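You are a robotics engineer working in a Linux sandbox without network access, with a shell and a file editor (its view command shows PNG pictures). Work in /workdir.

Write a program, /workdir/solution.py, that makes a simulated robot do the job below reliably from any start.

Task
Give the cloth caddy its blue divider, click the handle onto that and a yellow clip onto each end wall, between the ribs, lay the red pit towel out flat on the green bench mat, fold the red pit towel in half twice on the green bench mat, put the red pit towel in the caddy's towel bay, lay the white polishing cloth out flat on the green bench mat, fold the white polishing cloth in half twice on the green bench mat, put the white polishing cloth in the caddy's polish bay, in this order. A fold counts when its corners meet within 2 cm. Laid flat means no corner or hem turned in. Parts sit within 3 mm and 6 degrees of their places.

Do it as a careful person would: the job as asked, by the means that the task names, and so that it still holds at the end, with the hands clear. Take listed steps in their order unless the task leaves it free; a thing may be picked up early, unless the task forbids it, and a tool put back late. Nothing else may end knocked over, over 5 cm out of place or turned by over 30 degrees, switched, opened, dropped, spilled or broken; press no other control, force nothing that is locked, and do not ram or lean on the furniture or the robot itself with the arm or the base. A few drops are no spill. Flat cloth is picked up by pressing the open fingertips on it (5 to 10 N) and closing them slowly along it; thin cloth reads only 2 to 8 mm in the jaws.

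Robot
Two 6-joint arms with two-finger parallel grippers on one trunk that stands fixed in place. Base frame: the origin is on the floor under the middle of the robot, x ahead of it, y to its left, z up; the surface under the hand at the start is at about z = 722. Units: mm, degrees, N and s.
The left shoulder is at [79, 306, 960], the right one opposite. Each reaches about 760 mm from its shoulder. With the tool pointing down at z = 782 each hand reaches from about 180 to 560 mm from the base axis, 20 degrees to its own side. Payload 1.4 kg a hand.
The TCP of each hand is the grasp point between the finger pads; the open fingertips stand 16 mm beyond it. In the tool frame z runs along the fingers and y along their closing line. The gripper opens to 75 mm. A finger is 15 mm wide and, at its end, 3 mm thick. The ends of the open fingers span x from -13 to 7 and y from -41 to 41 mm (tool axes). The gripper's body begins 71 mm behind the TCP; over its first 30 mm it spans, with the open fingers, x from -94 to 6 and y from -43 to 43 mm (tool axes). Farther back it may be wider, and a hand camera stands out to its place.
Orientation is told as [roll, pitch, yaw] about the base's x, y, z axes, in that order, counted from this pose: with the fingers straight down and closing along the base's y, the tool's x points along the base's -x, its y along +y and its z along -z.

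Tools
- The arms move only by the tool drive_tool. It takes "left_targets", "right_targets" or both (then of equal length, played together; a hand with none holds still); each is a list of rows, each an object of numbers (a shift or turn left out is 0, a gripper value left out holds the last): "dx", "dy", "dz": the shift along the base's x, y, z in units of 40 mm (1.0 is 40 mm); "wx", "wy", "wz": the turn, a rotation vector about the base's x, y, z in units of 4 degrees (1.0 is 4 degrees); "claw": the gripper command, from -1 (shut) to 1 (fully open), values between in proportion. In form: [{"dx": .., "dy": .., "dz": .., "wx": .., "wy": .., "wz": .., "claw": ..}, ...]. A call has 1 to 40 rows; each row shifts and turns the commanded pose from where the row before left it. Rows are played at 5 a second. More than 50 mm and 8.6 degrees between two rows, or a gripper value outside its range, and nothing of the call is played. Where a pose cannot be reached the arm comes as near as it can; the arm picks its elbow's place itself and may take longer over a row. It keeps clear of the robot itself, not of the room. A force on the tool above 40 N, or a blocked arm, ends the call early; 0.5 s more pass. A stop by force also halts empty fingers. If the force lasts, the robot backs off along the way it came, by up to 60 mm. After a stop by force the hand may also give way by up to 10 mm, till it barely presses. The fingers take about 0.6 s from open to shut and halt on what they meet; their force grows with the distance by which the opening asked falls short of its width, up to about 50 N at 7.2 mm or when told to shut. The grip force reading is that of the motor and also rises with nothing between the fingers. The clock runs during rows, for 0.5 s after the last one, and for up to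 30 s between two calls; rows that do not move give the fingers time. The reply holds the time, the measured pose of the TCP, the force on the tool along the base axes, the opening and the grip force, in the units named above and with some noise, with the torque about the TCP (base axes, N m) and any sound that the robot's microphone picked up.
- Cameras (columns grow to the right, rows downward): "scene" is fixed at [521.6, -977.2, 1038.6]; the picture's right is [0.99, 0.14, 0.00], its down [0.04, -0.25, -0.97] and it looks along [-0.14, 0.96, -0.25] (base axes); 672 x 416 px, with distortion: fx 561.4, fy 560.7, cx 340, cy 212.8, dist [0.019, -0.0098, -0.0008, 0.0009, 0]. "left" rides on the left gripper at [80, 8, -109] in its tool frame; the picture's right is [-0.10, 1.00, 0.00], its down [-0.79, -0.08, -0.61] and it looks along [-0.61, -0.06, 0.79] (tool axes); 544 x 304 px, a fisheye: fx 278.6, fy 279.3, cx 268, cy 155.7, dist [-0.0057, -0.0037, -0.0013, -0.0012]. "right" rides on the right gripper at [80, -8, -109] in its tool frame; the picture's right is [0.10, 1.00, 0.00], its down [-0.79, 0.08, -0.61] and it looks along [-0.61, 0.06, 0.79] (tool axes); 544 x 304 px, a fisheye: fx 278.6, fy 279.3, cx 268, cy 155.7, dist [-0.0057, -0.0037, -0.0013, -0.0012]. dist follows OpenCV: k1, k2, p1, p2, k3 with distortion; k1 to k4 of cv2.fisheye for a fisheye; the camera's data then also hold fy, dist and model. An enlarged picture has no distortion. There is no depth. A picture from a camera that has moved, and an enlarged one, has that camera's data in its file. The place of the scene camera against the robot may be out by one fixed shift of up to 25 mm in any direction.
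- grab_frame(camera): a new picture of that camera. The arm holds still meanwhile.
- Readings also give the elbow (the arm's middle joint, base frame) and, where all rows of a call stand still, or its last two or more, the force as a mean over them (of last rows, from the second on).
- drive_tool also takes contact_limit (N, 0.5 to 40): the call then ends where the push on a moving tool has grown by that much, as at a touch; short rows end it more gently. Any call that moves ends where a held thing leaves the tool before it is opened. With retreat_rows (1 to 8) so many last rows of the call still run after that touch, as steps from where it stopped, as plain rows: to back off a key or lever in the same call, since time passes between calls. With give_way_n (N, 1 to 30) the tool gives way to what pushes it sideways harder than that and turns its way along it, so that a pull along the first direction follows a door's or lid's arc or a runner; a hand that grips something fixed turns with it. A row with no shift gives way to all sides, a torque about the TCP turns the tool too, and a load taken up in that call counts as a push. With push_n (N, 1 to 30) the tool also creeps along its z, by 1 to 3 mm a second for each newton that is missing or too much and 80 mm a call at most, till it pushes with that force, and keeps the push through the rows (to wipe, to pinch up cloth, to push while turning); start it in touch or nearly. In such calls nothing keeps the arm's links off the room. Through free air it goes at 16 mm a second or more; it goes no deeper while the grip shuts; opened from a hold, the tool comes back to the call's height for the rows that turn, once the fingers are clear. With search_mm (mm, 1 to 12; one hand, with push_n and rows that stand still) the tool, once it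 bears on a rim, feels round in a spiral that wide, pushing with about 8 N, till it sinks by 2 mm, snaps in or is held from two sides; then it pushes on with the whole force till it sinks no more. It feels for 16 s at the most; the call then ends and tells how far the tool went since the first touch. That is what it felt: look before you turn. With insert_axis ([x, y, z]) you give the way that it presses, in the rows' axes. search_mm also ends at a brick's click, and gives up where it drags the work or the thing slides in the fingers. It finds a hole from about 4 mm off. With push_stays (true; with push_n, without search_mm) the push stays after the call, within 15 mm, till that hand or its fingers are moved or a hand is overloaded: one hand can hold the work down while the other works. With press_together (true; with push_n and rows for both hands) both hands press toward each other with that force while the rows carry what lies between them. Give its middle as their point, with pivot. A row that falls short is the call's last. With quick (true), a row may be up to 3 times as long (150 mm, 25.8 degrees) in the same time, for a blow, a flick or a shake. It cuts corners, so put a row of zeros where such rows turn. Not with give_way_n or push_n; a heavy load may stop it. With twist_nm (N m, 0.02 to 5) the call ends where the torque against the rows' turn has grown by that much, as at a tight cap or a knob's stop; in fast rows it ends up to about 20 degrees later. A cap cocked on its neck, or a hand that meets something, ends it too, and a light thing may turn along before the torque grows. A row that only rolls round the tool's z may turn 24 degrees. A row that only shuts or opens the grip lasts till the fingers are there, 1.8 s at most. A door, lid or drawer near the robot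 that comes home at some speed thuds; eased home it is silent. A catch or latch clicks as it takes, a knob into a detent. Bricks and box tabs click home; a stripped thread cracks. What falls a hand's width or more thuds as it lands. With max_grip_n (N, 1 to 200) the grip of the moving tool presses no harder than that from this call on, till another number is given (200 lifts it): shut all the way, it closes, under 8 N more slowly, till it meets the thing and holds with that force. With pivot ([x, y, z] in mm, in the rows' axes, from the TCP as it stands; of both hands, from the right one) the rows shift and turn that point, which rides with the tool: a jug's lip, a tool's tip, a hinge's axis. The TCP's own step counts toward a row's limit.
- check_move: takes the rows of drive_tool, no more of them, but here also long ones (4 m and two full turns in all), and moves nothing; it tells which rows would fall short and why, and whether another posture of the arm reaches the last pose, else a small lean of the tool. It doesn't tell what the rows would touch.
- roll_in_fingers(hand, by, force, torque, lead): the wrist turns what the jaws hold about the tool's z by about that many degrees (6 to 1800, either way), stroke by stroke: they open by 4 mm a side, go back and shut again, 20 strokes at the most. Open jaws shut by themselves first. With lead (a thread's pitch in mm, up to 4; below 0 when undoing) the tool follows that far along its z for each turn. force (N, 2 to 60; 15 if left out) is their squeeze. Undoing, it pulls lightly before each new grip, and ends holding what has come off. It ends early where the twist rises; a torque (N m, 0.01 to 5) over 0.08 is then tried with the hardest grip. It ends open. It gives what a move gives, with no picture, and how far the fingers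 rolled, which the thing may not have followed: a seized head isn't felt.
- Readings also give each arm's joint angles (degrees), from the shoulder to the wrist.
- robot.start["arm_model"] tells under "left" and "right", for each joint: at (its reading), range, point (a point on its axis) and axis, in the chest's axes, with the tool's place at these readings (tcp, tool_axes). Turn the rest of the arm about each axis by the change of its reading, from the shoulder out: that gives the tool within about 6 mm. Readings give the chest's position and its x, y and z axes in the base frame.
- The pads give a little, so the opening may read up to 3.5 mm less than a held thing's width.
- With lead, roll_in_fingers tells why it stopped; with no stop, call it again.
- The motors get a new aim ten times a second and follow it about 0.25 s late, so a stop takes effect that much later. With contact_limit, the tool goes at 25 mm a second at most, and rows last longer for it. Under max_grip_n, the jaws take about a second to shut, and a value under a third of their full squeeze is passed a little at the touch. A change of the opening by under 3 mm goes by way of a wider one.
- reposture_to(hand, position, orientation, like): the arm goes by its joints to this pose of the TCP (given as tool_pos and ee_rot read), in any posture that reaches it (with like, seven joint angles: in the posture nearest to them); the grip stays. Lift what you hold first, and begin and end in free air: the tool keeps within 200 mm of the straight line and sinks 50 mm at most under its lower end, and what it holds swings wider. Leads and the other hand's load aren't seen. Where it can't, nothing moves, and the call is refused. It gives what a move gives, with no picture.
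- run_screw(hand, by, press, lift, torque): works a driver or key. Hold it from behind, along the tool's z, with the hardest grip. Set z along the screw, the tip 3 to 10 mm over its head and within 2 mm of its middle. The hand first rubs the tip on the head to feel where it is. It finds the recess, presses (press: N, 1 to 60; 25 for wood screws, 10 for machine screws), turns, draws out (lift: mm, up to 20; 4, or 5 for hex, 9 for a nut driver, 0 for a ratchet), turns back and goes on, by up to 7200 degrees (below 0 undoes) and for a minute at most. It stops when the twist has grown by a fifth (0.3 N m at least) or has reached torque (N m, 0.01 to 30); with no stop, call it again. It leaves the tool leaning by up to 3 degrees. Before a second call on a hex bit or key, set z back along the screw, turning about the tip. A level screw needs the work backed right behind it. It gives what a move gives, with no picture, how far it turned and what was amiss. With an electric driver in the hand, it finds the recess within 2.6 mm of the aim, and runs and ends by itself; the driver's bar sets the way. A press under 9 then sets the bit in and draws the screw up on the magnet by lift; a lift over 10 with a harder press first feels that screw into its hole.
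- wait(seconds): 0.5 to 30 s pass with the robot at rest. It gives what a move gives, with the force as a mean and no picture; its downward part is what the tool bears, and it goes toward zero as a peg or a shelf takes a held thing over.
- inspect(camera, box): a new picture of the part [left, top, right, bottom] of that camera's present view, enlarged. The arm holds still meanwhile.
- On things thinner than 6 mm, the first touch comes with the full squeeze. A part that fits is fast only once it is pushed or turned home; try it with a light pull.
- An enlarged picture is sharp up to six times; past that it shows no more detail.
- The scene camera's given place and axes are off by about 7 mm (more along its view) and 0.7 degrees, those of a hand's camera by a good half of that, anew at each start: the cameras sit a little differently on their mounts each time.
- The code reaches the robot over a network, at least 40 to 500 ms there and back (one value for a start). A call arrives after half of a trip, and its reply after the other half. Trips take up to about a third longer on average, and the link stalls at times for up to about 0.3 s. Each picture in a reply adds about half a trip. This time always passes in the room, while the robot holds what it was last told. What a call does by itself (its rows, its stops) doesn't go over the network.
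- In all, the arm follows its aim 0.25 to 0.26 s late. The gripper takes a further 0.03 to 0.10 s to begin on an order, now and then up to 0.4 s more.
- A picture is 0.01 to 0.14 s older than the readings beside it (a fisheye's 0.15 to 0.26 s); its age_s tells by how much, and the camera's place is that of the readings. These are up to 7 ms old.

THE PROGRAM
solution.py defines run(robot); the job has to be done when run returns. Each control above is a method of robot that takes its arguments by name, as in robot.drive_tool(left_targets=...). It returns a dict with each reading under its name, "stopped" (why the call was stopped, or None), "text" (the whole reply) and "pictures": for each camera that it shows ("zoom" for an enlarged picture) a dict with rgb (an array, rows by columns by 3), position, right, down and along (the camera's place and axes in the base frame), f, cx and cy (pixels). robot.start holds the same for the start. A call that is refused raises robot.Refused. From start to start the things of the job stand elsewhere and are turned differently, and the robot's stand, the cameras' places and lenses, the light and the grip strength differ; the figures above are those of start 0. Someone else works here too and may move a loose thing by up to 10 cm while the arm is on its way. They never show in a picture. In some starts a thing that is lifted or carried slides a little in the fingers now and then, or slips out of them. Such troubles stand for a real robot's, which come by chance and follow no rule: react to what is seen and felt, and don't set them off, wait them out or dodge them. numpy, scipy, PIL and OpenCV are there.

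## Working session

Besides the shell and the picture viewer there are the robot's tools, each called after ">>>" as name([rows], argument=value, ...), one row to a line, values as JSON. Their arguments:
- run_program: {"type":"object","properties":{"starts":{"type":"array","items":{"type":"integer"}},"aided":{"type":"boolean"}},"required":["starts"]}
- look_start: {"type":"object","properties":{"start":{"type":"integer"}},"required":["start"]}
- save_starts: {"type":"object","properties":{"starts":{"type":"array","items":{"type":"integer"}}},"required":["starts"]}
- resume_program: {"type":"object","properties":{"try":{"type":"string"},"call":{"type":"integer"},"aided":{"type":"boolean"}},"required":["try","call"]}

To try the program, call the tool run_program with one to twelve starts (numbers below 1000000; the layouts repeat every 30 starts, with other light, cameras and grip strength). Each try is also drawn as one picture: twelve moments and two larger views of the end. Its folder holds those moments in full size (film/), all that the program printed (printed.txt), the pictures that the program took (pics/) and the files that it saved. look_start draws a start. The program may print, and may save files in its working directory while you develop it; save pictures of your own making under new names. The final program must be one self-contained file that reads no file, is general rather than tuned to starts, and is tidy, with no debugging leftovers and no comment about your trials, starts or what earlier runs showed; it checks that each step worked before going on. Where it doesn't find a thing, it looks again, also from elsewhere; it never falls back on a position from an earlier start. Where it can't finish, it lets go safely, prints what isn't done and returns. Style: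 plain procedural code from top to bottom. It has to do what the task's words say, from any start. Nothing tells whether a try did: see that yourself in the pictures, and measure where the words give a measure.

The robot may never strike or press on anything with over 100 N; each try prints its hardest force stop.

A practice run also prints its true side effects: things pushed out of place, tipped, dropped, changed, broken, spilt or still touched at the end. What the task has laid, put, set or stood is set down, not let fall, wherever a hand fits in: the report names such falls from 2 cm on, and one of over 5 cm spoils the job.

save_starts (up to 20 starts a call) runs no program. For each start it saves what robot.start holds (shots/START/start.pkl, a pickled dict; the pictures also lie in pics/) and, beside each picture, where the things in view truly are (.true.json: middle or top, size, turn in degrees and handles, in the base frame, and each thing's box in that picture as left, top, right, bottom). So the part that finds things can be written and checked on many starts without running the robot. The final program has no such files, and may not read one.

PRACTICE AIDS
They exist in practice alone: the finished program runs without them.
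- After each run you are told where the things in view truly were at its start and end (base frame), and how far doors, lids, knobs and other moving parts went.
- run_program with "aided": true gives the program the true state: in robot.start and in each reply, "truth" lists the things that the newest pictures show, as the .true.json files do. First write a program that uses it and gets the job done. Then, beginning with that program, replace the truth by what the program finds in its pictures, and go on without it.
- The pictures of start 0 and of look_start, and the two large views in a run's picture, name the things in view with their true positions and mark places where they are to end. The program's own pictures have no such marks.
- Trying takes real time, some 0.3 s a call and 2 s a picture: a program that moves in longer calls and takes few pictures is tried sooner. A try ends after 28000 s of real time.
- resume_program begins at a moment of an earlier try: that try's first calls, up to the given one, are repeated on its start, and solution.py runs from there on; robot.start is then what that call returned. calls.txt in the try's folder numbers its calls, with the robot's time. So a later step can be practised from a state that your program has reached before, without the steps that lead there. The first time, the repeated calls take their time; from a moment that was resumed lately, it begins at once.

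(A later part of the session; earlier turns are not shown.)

```bash
cd /workdir; cat src/c_*.py
```

```text
# ---------------------------------------------------------------- finding the parts

SIZE = {'divider': np.array([171.0, 4.0, 62.0]), 'handle': np.array([82.0, 20.0, 20.0]), 'clip': np.array([36.0, 11.0, 18.0])}
COLOUR = {'divider': 'blue', 'handle': 'black', 'clip': 'yellow'}
PLATE, TAB = np.array([171.0, 4.0, 40.0]), np.array([70.0, 4.0, 22.0])
HOLDER = np.array([134.0, 44.0, 16.0])  # the block that the loose divider stands in
BAY = {'polish': -89.0, 'towel': 89.0}


def part_edges(name):
    """A part's edges, drawn in a little for their rounding."""
    if name == 'handle':
        return box_edges(SIZE[name] - 0.55, np.zeros(3), 2.5, 2)
    if name == 'clip':
        edges = box_edges(SIZE[name] - 0.55, np.zeros(3), 0.8, 1)
        return edges[(np.abs(edges[:, 0, 1]) > 3.2) | (edges[:, 0, 2] > 0)]
    plate, tab = box_edges(PLATE - 0.55, -11 * UP, 2, 3), box_edges(TAB - 0.55, 20 * UP, 2, 2)
    free = np.abs(plate[:, 0, 0]) > np.where(plate[:, 0, 2] > 0, 40, 66)
    return np.vstack([plate[free], tab[tab[:, 0, 2] > 12]])


def fit_outline(views, images, edges, pose, basis, span, pivot):
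    """Moves a pose along the columns of a basis until the edges lie on an outline. Gives it and the share of them that fit."""
    state, fitted, share = np.zeros(7), pose, 0.0  # the seventh: by how much the whole outline looks wider
    for width, scale in narrowing(span):
        matches, outline_count = [], 0
        for view, image in zip(views, images):
            placed = placed_edges(fitted, edges)
            facing = ((view['camera'][0] - placed[:, :1]) * placed[:, 1:]).sum(2) > 0
            outline = (facing[:, 0] != facing[:, 1]) & np.isfinite(sample(image, project(view, placed[:, :1]))[:, 0])
            found, pixels, normals = find_edges(view, image, placed, width)
            found &= outline
            matches.append((view, edges[found, 0], exact_edges(view, pixels, normals)[found], normals[found]))
            outline_count += outline.sum()
        for _ in range(3):
            normal, pull, fitting = np.eye(7), state.copy(), 0
            for view, points, pixels, normals in matches:
                residual, gradient = misfit(view, place(fitted, points), pixels, normals)
                jacobian = np.c_[by_motion(place(fitted, points), gradient, pivot) @ basis, 0.15 * length(gradient)]
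                residual += jacobian[:, 6] * state[6]
                weighted = jacobian.T * weights(residual, 2 * scale) * 4
                normal, pull = normal + weighted @ jacobian, pull + weighted @ residual
                fitting += (np.abs(residual) < 2).sum()
            state -= np.linalg.solve(normal, pull)
            motion = basis @ state[:6]
            fitted = shifted(pivoted(pose, pivot, motion[3:]), motion[:3])
            share = fitting / max(outline_count, 20)
    return fitted, share


def fit_part(views, name, guesses, spread, span, axes=np.eye(3), pivot=None, colour=None):
    """Fits a part's pose from each guess. Spread: how far it may shift along and turn about the given axes.

    Gives the best pose, with a preference for the first guess, and the share of the outline in view that fits."""
    edges, images = part_edges(name), [tint(view, colour or COLOUR[name]) for view in views]
    fits = [fit_outline(views, images, edges, pose, np.kron(np.eye(2), axes) * spread, span, pose[0] if pivot is None else pivot)
            for pose in guesses]
    best = max(fits, key=lambda fit: fit[1] + 0.04 * (fit is fits[0]))
    note_part(views, name, *best)
    return best


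def lengthwise(name, pose, count):
    """Guesses at a part's pose along its length, where its outline also fits well in wrong places."""
    return [shifted(pose, step * min(6, SIZE[name][0] / 12) * pose[1][:, 0]) for step in sorted(range(-count, count + 1), key=abs)]


def part_evidence(view, name, grid):
    """How much each point of a grid looks like a part, from -1 to 1."""
    pixels = project(view, grid)
    if name != 'handle':
        return np.sign(sample(tint(view, COLOUR[name]), pixels))
    light = sample(np.where(view['hidden'], np.nan, view['rgb'].mean(2)), pixels)
    around = cv2.morphologyEx(np.nan_to_num(light), cv2.MORPH_CLOSE, np.ones((35, 35)))
    evidence = np.clip((0.65 - light / (np.minimum(around, np.percentile(np.nan_to_num(light), 80)) + 1)) * 6, -1, 1)
    floor = local(frame('caddy'), sight_crossing(view, grid, FLOOR))
    on_label = (np.abs(np.abs(floor[..., 0] - 20) - 89) < LABEL[0] / 2 + 1) & (np.abs(floor[..., 1]) < LABEL[1] / 2 + 1)
    on_wall = over_caddy(view, grid, RIM, 0) != over_caddy(view, grid, FLOOR, -8)
    evidence[on_label | on_wall] = np.minimum(evidence[on_label | on_wall], 0.3)
    evidence[(sample(tint(view, 'grey'), pixels) < -0.1) | (sample(tint(view, 'not green'), pixels) < -0.1)] = -1
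    return evidence


def spot_part(views, name, centre, radius, known):
    """Looks for an upright part around a point on the surface that it stands on. Gives its pose, or None."""
    size = SIZE[name]
    grid = ground(centre + size[2] / 2 * UP, radius, 1.5 if radius < 120 else 3)
    layers = []
    for view in views:
        layers.append(np.nan_to_num(part_evidence(view, name, grid)))
        for other, other_size in known:
            layers[-1][sample(np.float32(cover(view, place(other, box_corners(other_size + 1)))), project(view, grid)) > 0.5] = -0.3
    pose, score = find_rectangle((np.mean(layers, 0) + np.max(layers, 0)) / 2, grid, size + [0, 16 * (name == 'divider'), 0], 8)
    note('spot', name, score)
    if score < 0.38:
        return None
    guesses = [shifted(guess, offset * pose[1][:, 1]) for offset in (0, -5, 5) for guess in lengthwise(name, pose, 5 - abs(offset) // 2)]
    pose, share = fit_part(views, name, guesses, [8, 8, 0.5, 0.05, 0.05, 8], 20 if name == 'divider' else 7)
    return pose if share > (0.55 if name == 'clip' else 0.42) else None


def look_for_parts(hand, name, centre, radius, spins):
    """The boxes of the parts around a point that are still loose while a named one is."""
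    views, boxes = [], []
    for spin in spins:
        travel(hand, sight_pose(hand, centre, 180 + 0.7 * radius, spin, 30 * (name == 'divider'), 0.15 + 0.1 * (radius < 100) + 0.003 * abs(spin)), 75)
        views.append(look(hand))
        caddy_in_place(views[-1])
    views = [blanked(view, fitted_parts()) for view in views]
    for kind in ('divider',) if name == 'divider' else ('clip', 'clip', 'handle')[:2 + (name == 'handle')]:
        pose = spot_part(views, kind, centre, radius, boxes + fitted_parts())
        boxes += [(pose, SIZE[kind])] if pose else []
    return boxes


def find_parts(hand, name):
    """Finds the loose parts of one kind. Gives their poses, and the boxes of all loose parts seen near them."""
    polish, towel = (place(frame('caddy'), [BAY[bay], 0, FLOOR]) for bay in ('polish', 'towel'))
    mat = at_height(frame('mat')[0], MAT_TOP)
    places = [(at_height(pose[0], MAT_TOP), 60, (0, 40)) for pose, size in S['aside'] if size is SIZE[name]]
    places += [(polish, 90, (0, 60)), (polish, 90, (-60, 30)), (mat + [0, 90, 0], 170, (0,)), (towel, 90, (0, 40)), (polish, 200, (0, 60))]
    if name == 'divider':
        places = [(at_height(mat, FLOOR) + [x, y, 0], 200, (0,)) for x, y in ((160, 50), (160, -100), (0, 0), (160, 220))]
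    for centre, radius, spins in places:
        boxes = look_for_parts(hand, name, centre, radius, spins)
        if any(size is SIZE[name] for _, size in boxes):
            return [pose for pose, size in boxes if size is SIZE[name]], boxes
    raise RuntimeError(f'no loose {name} was found standing upright')


# ---------------------------------------------------------------- choosing a grip

def grips(name):
    """The ways to hold a part: a cost, the tool's pose in the part's frame, and the width between the jaws."""
    if name == 'divider':
        options = [(abs(tilt - 36) / 10, [0, 0, 22], 90, tilt, [1, 0, 8], TAB[0]) for tilt in range(24, 52, 3)]
    else:
        options = [(abs(tilt) / 10 + abs(shift) / 5, [shift, 0, 4], 0, tilt, [1, 0, 8], SIZE[name][1])
                   for tilt in range(-16, 33, 8) for shift in np.arange(-2, 3) * SIZE[name][0] / 8]
    if name == 'clip':
        options += [(2 + abs(tilt) / 10 + depth / 8, [0, 0, 9], 90, tilt, [2.5, 0, TIP[2] - depth], SIZE[name][0])
                    for tilt in [*range(-24, 32, 8), *range(32, 56, 2)] for depth in ((6, 11, 16) if tilt > 40 else (6,))]
    for cost, point, heading, tilt, pad, width in options:
        rotation = aim(UP, heading, tilt)[1]
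        yield cost, (point - rotation @ pad, rotation), width


def hand_points(hand, gap):
    body = np.array([[x, y, -71] for x in np.linspace(-94, 6, 11) for y in np.linspace(-43, 43, 9)])
    camera = place(S['mount'][hand], box_corners([24] * 3, [0, 0, -15]))
    stalk = camera.mean(0) + [[-x, 0, 4] for x in range(0, 90, 6)]
    return np.vstack([finger_points(gap, -1), finger_points(gap, 1), body, camera, (camera[::2] + camera[1::2]) / 2, stalk])


def caddy_walls():
    boxes = [(centre, size) for side in (-1, 1) for centre, size in
             (([0, 90 * side], [368, 8]), ([180 * side, 0], [8, 188]), ([0, 80 * side], [12, 12]))]
    return [(compose(frame('caddy'), (np.r_[centre, TABLE], np.eye(3))), np.r_[size, 2 * (RIM - TABLE)]) for centre, size in boxes]


def in_caddy(point):
    return (np.abs(local(frame('caddy'), point)[:2]) < CADDY[:2] / 2).all()


def clearance(points, boxes):
    room = points[:, 2].min() - TABLE + 2
    for pose, size in boxes:
        beyond = np.abs(local(pose, points)) - size / 2
        room = min(room, (length(np.maximum(beyond, 0)) + np.minimum(beyond.max(1), 0)).min())
    return room


def awkwardness(hand, pose, points, boxes):
    """A cost that grows as a pose nears the limits of the arm or brings the hand close to something."""
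    spare = min(reserve(hand, pose), reserve(hand, raised(pose, 35)) + 5)
    if spare < -5:
        return np.inf
    room = clearance(place(pose, points), boxes)
    if room >= 0 and pose[0][0] < 380:
        room = min(room, *(trunk_room(balls_at(hand, raised(pose, height))) for height in (0, 45)))
    return np.inf if room < 0 else max(0, 16 - spare) ** 2 / 50 + max(0, 9 - room) ** 2 / 5


def either_way(pose):
    return [pose, (pose[0], pose[1] @ yaw(180))]


def choose_carry(hand, name, source, target, loose, seat):
    """The best way for a hand to take a part from one pose to another."""
    best, shapes = {'cost': np.inf}, {}
    around = caddy_walls() + fitted_parts() + [box for box in loose if box[0] is not source]
    for cost, grip, width in grips(name):
        gap = min(75, width + 15)
        if gap not in shapes:
            shapes[gap] = hand_points(hand, gap)
        body = shapes[gap] if grip[1][2, 2] < -0.8 or name == 'divider' else np.vstack([shapes[gap], np.linspace(TIP, S['mount'][hand][0], 20)[2:]])
        carry = {'hand': hand, 'name': name, 'size': SIZE[name], 'grip': grip, 'width': width, 'gap': gap, 'cost': cost}
        for key, pose, boxes in (('target', target, fitted_parts() if seat else around), ('source', source, around)):
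            if carry['cost'] < best['cost']:
                costs = [awkwardness(hand, compose(way, grip), body, boxes) for way in either_way(pose)]
                carry.update({key: either_way(pose)[np.argmin(costs)], 'cost': carry['cost'] + min(costs)})
        if carry['cost'] < best['cost']:
            best = carry
    return best


def choose_carries(hand, name, sources, seat, loose, direct=True):
    """The carries that bring one of the parts to its seat: one, or two with a change of grip on the mat."""
    options = [(0 if direct else np.inf, [choose_carry(hand, name, source, seat, loose, True)]) for source in sources]
    loose = loose + [box for box in S['aside'] if all(length(box[0][0] - source[0]) > 30 for source in sources)]
    if name != 'divider' and min(extra + carries[0]['cost'] for extra, carries in options) > 12:
        spots = [(at_height(frame('mat')[0], MAT_TOP + SIZE[name][2] / 2) + [x, y, 0], yaw(angle))
                 for x in (-90, -20, 50, 110) for y in (120, 60, 0) for angle in range(0, 180, 20)]
        onward = [choose_carry(hand, name, spot, seat, loose, True) for spot in spots if all(length(spot[0] - box[0][0]) > 65 for box in loose)]
        options += [(2 + 3 * (helper != hand), [choose_carry(helper, name, source, last['source'], loose, False), last])
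                    for last in sorted(onward, key=lambda carry: carry['cost'])[:24] if last['cost'] < np.inf
                    for helper in SIDE for source in sources]
    costs = [extra + sum(carry['cost'] for carry in carries) for extra, carries in options]
    if min(costs) == np.inf:
        raise RuntimeError(f'the {name} stands where it cannot be gripped')
    note_carries(options[np.argmin(costs)][1])
    return options[np.argmin(costs)][1]


# ---------------------------------------------------------------- fitting the parts

ENTRY = {'divider': 40.0, 'handle': 10.0, 'clip': 14.0}  # how far above its seat a part first meets the caddy or the divider
FORCES = {'divider': (3, 6), 'handle': (8, 14), 'clip': (8,)}
SEARCH = [(0, 0), (-2.2, 0), (0, 2), (2.2, 0), (0, -2), (-2, -1.5)]


def seat_of(name, end=0):
    height = {'divider': FLOOR + 31, 'handle': FLOOR + 62, 'clip': RIM - 5}[name]
    return compose(frame('caddy'), (np.array([177.5 * end, 0, height]), yaw(90)))


def as_felt(view, pose):
    """Corrects a pose found in a view by what the arm's model is off by there."""
    return compose(true_pose(view['hand'], view['read'], errors_of(view['hand'])), compose(invert(view['tool']), pose))


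def holds(carry):
    return -4.5 < opening(carry['hand']) - carry['width'] < 1.5


def let_go(hand, gap):
    """Opens the hand where it stands and draws it back."""
    relax(hand)
    plan(hand, claw=opening(hand), rows=1)
    plan(hand, claw=gap, rows=2)
    pause(hand, 2)
    back = raised((place(goal(hand), [0, 0, -10]), goal(hand)[1]), 5)
    plan(hand, back, step=8)
    plan(hand, raised(back, 30), step=15)
    if not play():
        plan(hand, raised(back, 30), gap, step=12)
        play()
    S['held'].pop(hand, None)
    loosen('caddy', 2)


def sight_source(carry, view):
    """Where the part to be picked stands in a close view, or None if it is not about where it was."""
    name, views = carry['name'], [blanked(view, fitted_parts())]
    level = length(unit(carry['source'][0] - view['camera'][0]) * FLAT)
    pose, share = fit_part(views, name, lengthwise(name, carry['source'], 0), [2, 2, 0.3 + 4 * level ** 4, 0.1, 0.1, 3], 12)
    if share > (0.25 if name == 'handle' else 0.5):
        return pose
    guesses = [shifted(carry['source'], offset) for offset in sorted(ground(np.zeros(3), 12, 6).reshape(-1, 3), key=length)]
    pose, share = fit_part(views, name, guesses, [4, 4, 0.5 + 4 * level ** 4, 0.1, 0.1, 10], 12)
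    return pose if share > 0.42 else None


def pick(carry):
    """Grips a part and lifts it. Tells whether the hand has it."""
    hand, name = carry['hand'], carry['name']
    depth = SIZE[name][2] / 2 - place(carry['grip'], [7, 0, TIP[2]])[2]
    change_to(hand)
    travel(hand, raised(compose(carry['source'], carry['grip']), depth + 28), carry['gap'])
    for glance in range(4):
        view = look(hand)
        locate(view)
        source = sight_source(carry, view)
        if not source:
            if not glance:
                return False
            break
        carry['source'], pose = source, as_felt(view, compose(source, carry['grip']))
        if not glance:
            hover(hand, raised(pose, depth), 13)
        if line_up(hand, raised(pose, depth), tolerance=1.0 if name == 'divider' else 1.7) and glance:
            break
    note_truth('before grip', name, compose(invert(frame('caddy')), carry['source']), tips(hand) - place(pose, TIP))
    dip(hand, max(2, tips(hand)[2] - place(pose, TIP)[2] - depth + 2), 2)
    plan(hand, pose, step=5)
    for _ in range(2):
        if not play() or tool(hand)[0][2] - pose[0][2] < 2.2:
            break
        dip(hand, min(7, tool(hand)[0][2] - pose[0][2]), 2)
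    arrived = play() and tool(hand)[0][2] - pose[0][2] < min(4.5, depth - 2)
    note('at grip', tips(hand) - place(pose, TIP), S['reply'][hand + '_wrist_force'])
    if arrived:
        plan(hand, claw=carry['width'] - 3, rows=4)
        plan(hand, claw=0, rows=1)
        pause(hand, 1)
        play()
    note('closed', opening(hand))
    if not arrived or not holds(carry):
        let_go(hand, carry['gap'])
        return False
    S['held'][hand] = carry
    S['aside'] = [box for box in S['aside'] if length(box[0][0] - carry['source'][0]) > 30]
    carry['grip'] = carry['picked'] = place(carry['grip'], local(pose, tool(hand)[0]) * [1, 0, 1]), carry['grip'][1]
    plan(hand, raised(pose, 20), step=6)
    plan(hand, raised(pose, 90 if name == 'divider' else 55), step=20)
    play()
    return still_holds(carry)


def still_holds(carry):
    if not holds(carry):
        S['held'].pop(carry['hand'], None)
    return holds(carry)


def lower(hand, pose, force):
    """Goes down to a pose in short stages for as long as the hand follows."""
    left = tool(hand)[0][2] - pose[0][2]
    for _ in range(8):
        before = left
        plan(hand, raised(pose, max(-1, left - 10)), rows=4, push=-force * UP)
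        play()
        left = tool(hand)[0][2] - pose[0][2]
        note('lower', force, tool(hand)[0] - pose[0], S['reply'][hand + '_wrist_force'])
        if left < 1.5 or before - left < 3:
            return


def measure_hold(carry, view):
    """Finds how the part sits in the fingers: as it was picked up, or else slid from where it last showed."""
    name = carry['name']
    for grip, spread, count in ((carry['picked'], [1.5, 0.7, 0.8, 1, 2, 1], 1), (carry['grip'], [4, 1, 4, 1.5, 10, 1.5], 3)):
        pose, share = fit_part([view], name, lengthwise(name, compose(view['tool'], invert(grip)), count), spread, 32,
                               view['tool'][1], place(view['tool'], [0, 0, 8]), 'not mat' if name == 'handle' else None)
        if share > 0.42:
            carry['grip'] = compose(invert(pose), view['tool'])
            return


def set_down(carry):
    hand = carry['hand']
    travel(hand, raised(compose(carry['target'], carry['grip']), 20))
    measure_hold(carry, look(hand, FINGERS))
    plan(hand, raised(compose(carry['target'], carry['grip']), -1), step=4)
    play()
    let_go(hand, carry['gap'])
    if not in_caddy(carry['target'][0]):
        S['aside'].append((carry['target'], carry['size']))


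def astray(carry, pose):
    """Where the middle of the held part's underside is, from where it belongs, in the caddy's axes."""
    point = local(carry['grip'], -carry['size'][2] / 2 * UP)
    return (place(tool(carry['hand']), point) - place(pose, point)) @ frame('caddy')[1]


def engaged(carry, pose, depth=4):
    """Whether the held part has entered its seat, rather than resting on it or passing beside it."""
    off = astray(carry, pose)
    return off[2] < ENTRY[carry['name']] - depth and abs(off[0]) < 4


def caught(carry, pose):
    """Whether the held part is deep enough in its seat to be let go. In doubt, tries whether it can be drawn off sideways."""
    off = astray(carry, pose)
    if not engaged(carry, pose) or off[2] > 12:
        return False
    if abs(off[0]) > 2:
        relax(carry['hand'])
        plan(carry['hand'], rows=3, push=2 * np.sign(off[0]) * frame('caddy')[1][:, 0])
        play()
        note('tug', off, astray(carry, pose))
    return abs(astray(carry, pose)[0] - off[0]) < 3


def touch_down(carry, pose):
    """Lowers the held part until it meets the mouth of its seat."""
    for _ in range(3):
        height = astray(carry, pose)[2] - ENTRY[carry['name']]
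        if height > 2.5:
            dip(carry['hand'], min(height + 1, 16), 3)
            play()


def feel_in(carry, pose):
    """Presses the held part lightly on the mouth of its seat in one place after another, until it sinks."""
    hand, entry = carry['hand'], ENTRY[carry['name']]
    relax(hand)
    start, shift, force = goal(hand), np.zeros(3), 3.5 if carry['name'] == 'divider' else 5
    for target in SEARCH:
        for _ in range(4):
            shift[:2] += np.clip(1.1 * (target - astray(carry, pose)[:2]), -2.5, 2.5)
            resting = at_height(start[0] + frame('caddy')[1] @ shift, tool(hand)[0][2]), start[1]
            plan(hand, raised(resting, 0.5), rows=2, push=np.zeros(3))
            pause(hand, 1)
            plan(hand, raised(resting, -3), rows=1)
            plan(hand, rows=2, push=-force * UP)
            moved = play()
            off = astray(carry, pose)
            note_truth('peck', carry['name'], carry['seat'], np.r_[off, shift[:2]])
            if not moved or off[2] < entry - 4 or length(off[:2]) > 9:
                return
            if length(target - off[:2]) < 1:
                break


def line_up_over(carry, seat):
    """Lines the held part up over a seat by sight. Gives the tool's pose for the seat, or None if the caddy had moved away."""
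    hand, entry = carry['hand'], ENTRY[carry['name']]
    for glance in range(2):
        view = look(hand, WIDE)
        if not caddy_in_place(view):
            return None
        sight = unit(place(frame('caddy'), seat[0]) - view['camera'][0]) * FLAT
        nearer = -2 * length(sight) ** 5 * sight  # along a flat line of sight the seat seems farther than it is
        pose = as_felt(view, compose(shifted(compose(frame('caddy'), seat), nearer), carry['grip']))
        if not glance:
            hover(hand, raised(pose, entry), 12)
        line_up(hand, raised(pose, entry), local(carry['grip'], -carry['size'][2] / 2 * UP), 1.1 if glance else 2)
    return pose


def insert(carry):
    """Puts the held part into its seat and lets go of it. Tells whether it got that far."""
    hand, name, entry = carry['hand'], carry['name'], ENTRY[carry['name']]
    seat, snaps = compose(invert(frame('caddy')), carry['target']), S['snaps']
    note('seat', carry.setdefault('seat', seat)[0])
    for attempt in range(7):
        if name == 'handle' and attempt % 2 == 0:  # it is too glossy to be measured against the caddy
            travel(hand, sight_pose(hand, place(frame('mat'), [-50, 60, MAT_TOP]), 200, slant=0.5))
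            measure_hold(carry, look(hand, FINGERS))
        travel(hand, raised(compose(compose(frame('caddy'), seat), carry['grip']), entry + 22), height=CLEAR + 25 * (name == 'divider'))
        if name != 'handle':
            measure_hold(carry, look(hand, AHEAD if name == 'divider' else FINGERS))
        pose = line_up_over(carry, seat)
        if not still_holds(carry):
            return False
        if not pose:
            continue
        note_truth('above', name, seat, astray(carry, pose))
        touch_down(carry, pose)
        note_truth('dipped', name, seat, astray(carry, pose))
        feel_in(carry, pose)
        for force in FORCES[name]:
            if engaged(carry, pose, 2.5) and S['snaps'] == snaps and (name != 'divider' or astray(carry, pose)[2] > 3):
                lower(hand, shifted(pose, frame('caddy')[1] @ astray(carry, pose) * FLAT / 2), force)
                note_truth('pushed', name, seat, astray(carry, pose))
        if S['snaps'] > snaps or caught(carry, pose):
            let_go(hand, carry['gap'])
            note_truth('released', name, seat, 0)
            return True
        relax(hand)
        plan(hand, raised(tool(hand), entry + 20 - astray(carry, pose)[2]), step=8)
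        play()
        loosen('caddy', 2)
    if name == 'divider':
        raise RuntimeError('the divider does not go into its place')
    set_down(dict(carry, target=carry['source']))
    return False


def press_home(hand, name, part, force):
    """Presses on a part's top with the shut fingers."""
    top = part[0] + SIZE[name][2] / 2 * UP
    poses = [aim(top, heading, tilt) for tilt in range(0, 58, 3) for heading in outward(hand, top) + np.array([0, -15, 15, 30])]
    shape = hand_points(hand, 0)
    pose = min(poses, key=lambda pose: awkwardness(hand, pose, shape, fitted_parts() if name == 'clip' else []) + 10 * pose[1][2, 2])
    touch = np.array([np.interp(-pose[1][2, 0], [0, 0.2], [1, 6]), 0, TIP[2]])
    pose = top - pose[1] @ touch, pose[1]
    travel(hand, raised(pose, 24), 0)
    hover(hand, pose, 13)
    line_up(hand, pose, touch, 1.2)
    for _ in range(2):
        if play() and tool(hand)[0][2] - pose[0][2] > 4.5:
            dip(hand, tool(hand)[0][2] - pose[0][2], 3)
    plan(hand, rows=4, push=-force * UP)
    play()
    note('press', tool(hand)[0] - pose[0], S['reply'][hand + '_wrist_force'])
    plan(hand, rows=2, push=np.zeros(3))
    plan(hand, raised(pose, 40), step=15)
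    play()
    loosen('caddy', 2)


def inspect_seat(name, end):
    """Looks at a part's seat from two sides. Gives the part's pose there, or None if it doesn't show."""
    views = []
    change_to('left')
    for spin, tilt in ((-60, 6), (20, 10 if end < 0 else 36)):
        travel('left', sight_pose('left', seat_of(name, end)[0], 200, spin, tilt), 75)
        views.append(look('left'))
        caddy_in_place(views[-1])
    seat = seat_of(name, end)
    pose, share = fit_part(views, name, [raised(seat, lift) for lift in (0, 4, 8, 12)], [1.5, 0.6, 3, 2, 2, 1], 7, seat[1])
    return pose if share > 0.35 else None


def made_fast(carry, end, snaps):
    """Makes sure that an inserted part is home: by its snap, or else by sight and by pressing on it."""
    name = carry['name']
    if name != 'divider' and S['snaps'] == snaps:
        press_home('left', name, seat_of(name, end), 10)
        note_truth('pressed', name, compose(invert(frame('caddy')), seat_of(name, end)), 0)
    for force in (10, 16, 22, 0):
        if S['snaps'] > snaps:
            return True
        pose = inspect_seat(name, end)
        if not pose:
            return False
        home = length(pose[0] - seat_of(name, end)[0]) < 2.5 and pose[1][2, 2] > np.cos(np.radians(3 if name == 'divider' else 5))
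        if home and (name == 'divider' or not force):
            return True
        if force:
            press_home('left', name, pose, force)
            note_truth('pressed', name, compose(invert(frame('caddy')), seat_of(name, end)), 0)
    return length(pose[0] - seat_of(name, end)[0]) < 5


def clear_way():
    """Moves the loose parts that the divider would land on to the mat."""
    for _ in range(6):
        change_to('left')
        loose = look_for_parts('left', 'handle', place(frame('caddy'), [BAY['polish'], 0, FLOOR]), 90, (0, 60))
        spans = [local(frame('caddy'), place(pose, box_corners(size)))[:, 0] for pose, size in loose]
        blocking = [box for box, span in zip(loose, spans) if span.min() < 11 and span.max() > -11]
        if not blocking:
            return
        name = 'clip' if blocking[0][1] is SIZE['clip'] else 'handle'
        carry = choose_carries('left', name, [blocking[0][0]], seat_of(name, name == 'clip'), loose, False)[0]
        if pick(carry):
            set_down(carry)
    raise RuntimeError("a loose part stays in the divider's way")


def mount(hand, name, end=0):
    """Finds a loose part and fits it to the caddy."""
    for _ in range(5):
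        change_to(hand)
        sources, loose = find_parts(hand, name)
        if name == 'divider':
            S.setdefault('holder', ((at_height(sources[0][0], TABLE + HOLDER[2] / 2), sources[0][1]), HOLDER))
        carries = choose_carries(hand, name, sources, seat_of(name, end), loose)
        if len(carries) == 2:
            if not pick(carries[0]):
                continue
            set_down(carries[0])
        snaps = S['snaps']
        if pick(carries[-1]) and insert(carries[-1]) and made_fast(carries[-1], end, snaps):
            seat = compose(invert(frame('caddy')), seat_of(name, end))
            S['fitted'] += [(raised(seat, -11), PLATE), (raised(seat, 20), TAB)] if name == 'divider' else [(seat, SIZE[name])]
            return
    raise RuntimeError(f'the {name} could not be picked up and fitted')
```

```bash
cd /workdir; ls runs/024_start269; grep -n "" runs/024_start269/log.txt | sed -n '/seat/,$p' | awk 'NR>18 && NR<90' | cut -c1-230
```

```text
calls.txt
film
film.png
log.pkl
log.txt
pics
printed.txt
solution.py
57:73 peck divider felt [-2.3  2.1 38.4 -2.8  5.9] true [-4.4  1.4 38.0] -2.0 3
58:74 peck divider felt [-0.3  1.5 37.6 -0.3  5.9] true [-2.4  1.4 37.0] -1.0 3
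59:75 peck divider felt [ 1.4  0.7 26.8  2.2  4.2] true [ 0.6  0.4 26.0] 0.0 2
60:76 lower 3 [ 1.4 -1.0 11.8] [1.5, 0.3, 2.2]
61:77 lower 3 [ 2.0 -1.3  0.4] [0.9, 0.9, 3.5]
62:77 pushed divider felt [ 2.3 -0.5  0.3] true [ 0.6 -0.6  0.0] 0.0 0
63:78 tug [ 2.3 -0.5  0.3] [ 1.4  0.6 -0.9]
64:79 released divider felt 0 true [ 0.6 -0.6  0.0] 0.0 0
65:82 locate {'caddy': 0.99, 'mat': 0.85} [-0.1  0.0 -0.0 -0.5 -0.9  0.0]
66:84 locate {'caddy': 1.0, 'mat': 0.99} [ 0.0  0.1 -0.0  0.5  0.7 -0.0]
67:84 fit divider 0.78 err [-0.1 -0.1 -1.1] 0.06 tilt 0 0.87
68:84 ===== handle 0 135.9
69:87 locate {'caddy': 0.96, 'mat': 0.98} [-0.0  0.0  0.0 -0.4  0.2  0.0]
70:89 locate {'caddy': 0.98, 'mat': 1.0} [-0.1  0.1 -0.0  0.4  0.7 -0.1]
71:89 spot clip 0.71
72:89 fit clip 0.94 err [-0.8 -0.6  0.8] 0.3 tilt 0 0.0
73:89 spot clip 0.7
74:89 fit clip 0.92 err [-0.5 -0.1  0.6] 0.21 tilt 0 0.0
75:89 spot handle 0.75
76:89 fit handle 0.83 err [ 0.1 -0.4  0.3] -0.5 tilt 0 0.0
77:89 carry left handle cost 2.1 w 20.0 tilt 16.0 [-0.7  0.0 -4.5] [511.0  47.9 788.0]
78:92 locate {'caddy': 0.98, 'mat': 0.96} [-0.1  0.1  0.1 -0.8 -0.4  0.1]
79:92 fit handle 0.48 err [-0.0 -0.1 -0.3] -0.6 tilt 0 0.01
80:93 line [-1.0 -0.3]
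81:94 locate {'caddy': 0.97, 'mat': 0.99} [-0.1  0.0  0.0 -0.3 -0.1  0.0]
82:94 fit handle 0.7 err [-0.2 -0.7 -1.5] -0.56 tilt 0 0.03
83:94 line [-2.7  0.1]
84:95 line [-1.5 -0.2]
85:96 locate {'caddy': 0.94, 'mat': 0.92} [-0.0 -0.0  0.0 -0.1 -0.1  0.0]
86:96 fit handle 0.81 err [-0.3 -1.2 -2.6] -0.52 tilt 0 0.04
87:96 line [-1.9  0.2]
88:96 before grip handle felt [ 4.4 -3.6 29.3] true [0.3 1.2 2.6] -3.0 0
89:97 at grip [-0.6  0.1  0.7] [0.1, 1.7, 3.2]
90:98 closed 18.8
91:99 seat [  1.2   0.6 788.0]
92:101 fit handle 0.98 err [ 1.7 -2.5 -1.7] -0.07 tilt 0 0.34
93:103 locate {'caddy': 0.88, 'mat': 0.98} [ 0.1 -0.1 -0.0  0.2 -0.8  0.1]
94:104 line [-1.4  4.6]
95:105 line [-0.9  0.0]
96:106 locate {'caddy': 0.92, 'mat': 0.97} [ 0.0 -0.1 -0.0  0.1  0.1 -0.1]
97:106 line [-1.1 -1.0]
98:106 above handle felt [-0.4 -1.0 13.7] true [-0.2  0.4 15.0] 0.0 1
99:107 dipped handle felt [-1.7 -2.3 12.0] true [-1.2  0.4 14.0] 0.0 1
100:108 peck handle felt [-0.4  1.0  6.1  1.9  2.5] true [0.8 4.4 9.0] 0.0 2
101:109 peck handle felt [-0.6  0.2  5.6  2.4  1.4] true [0.8 3.4 9.0] 0.0 2
102:110 lower 8 [0.0 0.6 4.3] [-0.6, 2.1, 13.8]
103:110 pushed handle felt [-0.5  0.1  4.4] true [0.8 3.4 9.0] 0.0 1
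104:111 lower 14 [-0.1  0.2  3.2] [2.9, 1.5, 19.2]
105:111 pushed handle felt [-0.6 -0.3  3.2] true [0.8 2.4 9.0] 0.0 1
106:112 released handle felt 0 true [-2.2  4.4  4.0] 0.0 9
107:113 line [-0.8  0.9]
108:115 press [ 7.3 -1.4  4.0] [-5.5, 3.1, 14.7]
109:116 pressed handle felt 0 true [0.0 5.0 4.0] 0.0 9
110:119 locate {'caddy': 0.98, 'mat': 0.94} [ 0.0 -0.0  0.0  0.1  0.1 -0.0]
111:121 locate {'caddy': 0.92, 'mat': 0.99} [ 0.1  0.0 -0.0  0.5  0.6 -0.1]
112:121 fit handle 0.71 err [ 0.4 -5.3  0.2] 0.67 tilt 9 10.07
113:122 line [-0.8  1.1]
114:124 press [ 4.4 -0.3  0.7] [1.4, -0.1, 12.2]
115:125 pressed handle felt 0 true [0.0 5.0 4.0] 0.0 9
116:128 locate {'caddy': 0.98, 'mat': 0.96} [ 0.0 -0.0 -0.0 -0.5 -0.6  0.1]
117:130 locate {'caddy': 0.92, 'mat': 0.99} [ 0.0 -0.0  0.0  0.4  0.5 -0.1]
118:130 fit handle 0.71 err [ 0.5 -4.8 -0.1] 0.6 tilt 9 9.73
119:131 line [-1.4 -0.7]
120:133 press [ 4.5 -1.7 -1.2] [-2.3, 0.7, 18.7]
121:134 pressed handle felt 0 true [0.0 6.0 4.0] 0.0 9
122:137 locate {'caddy': 0.98, 'mat': 0.94} [ 0.0 -0.0  0.0 -0.3 -0.5  0.1]
123:139 locate {'caddy': 0.92, 'mat': 0.99} [ 0.0  0.0  0.0  0.3  0.3 -0.1]
124:139 fit handle 0.7 err [ 0.5 -5.0 -0.2] 0.72 tilt 9 9.41
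125:140 line [-0.8  0.4]
126:142 press [ 4.3 -0.4 -3.6] [-2.2, 1.6, 22.8]
127:143 pressed handle felt 0 true [0.0 6.0 4.0] 0.0 9
```

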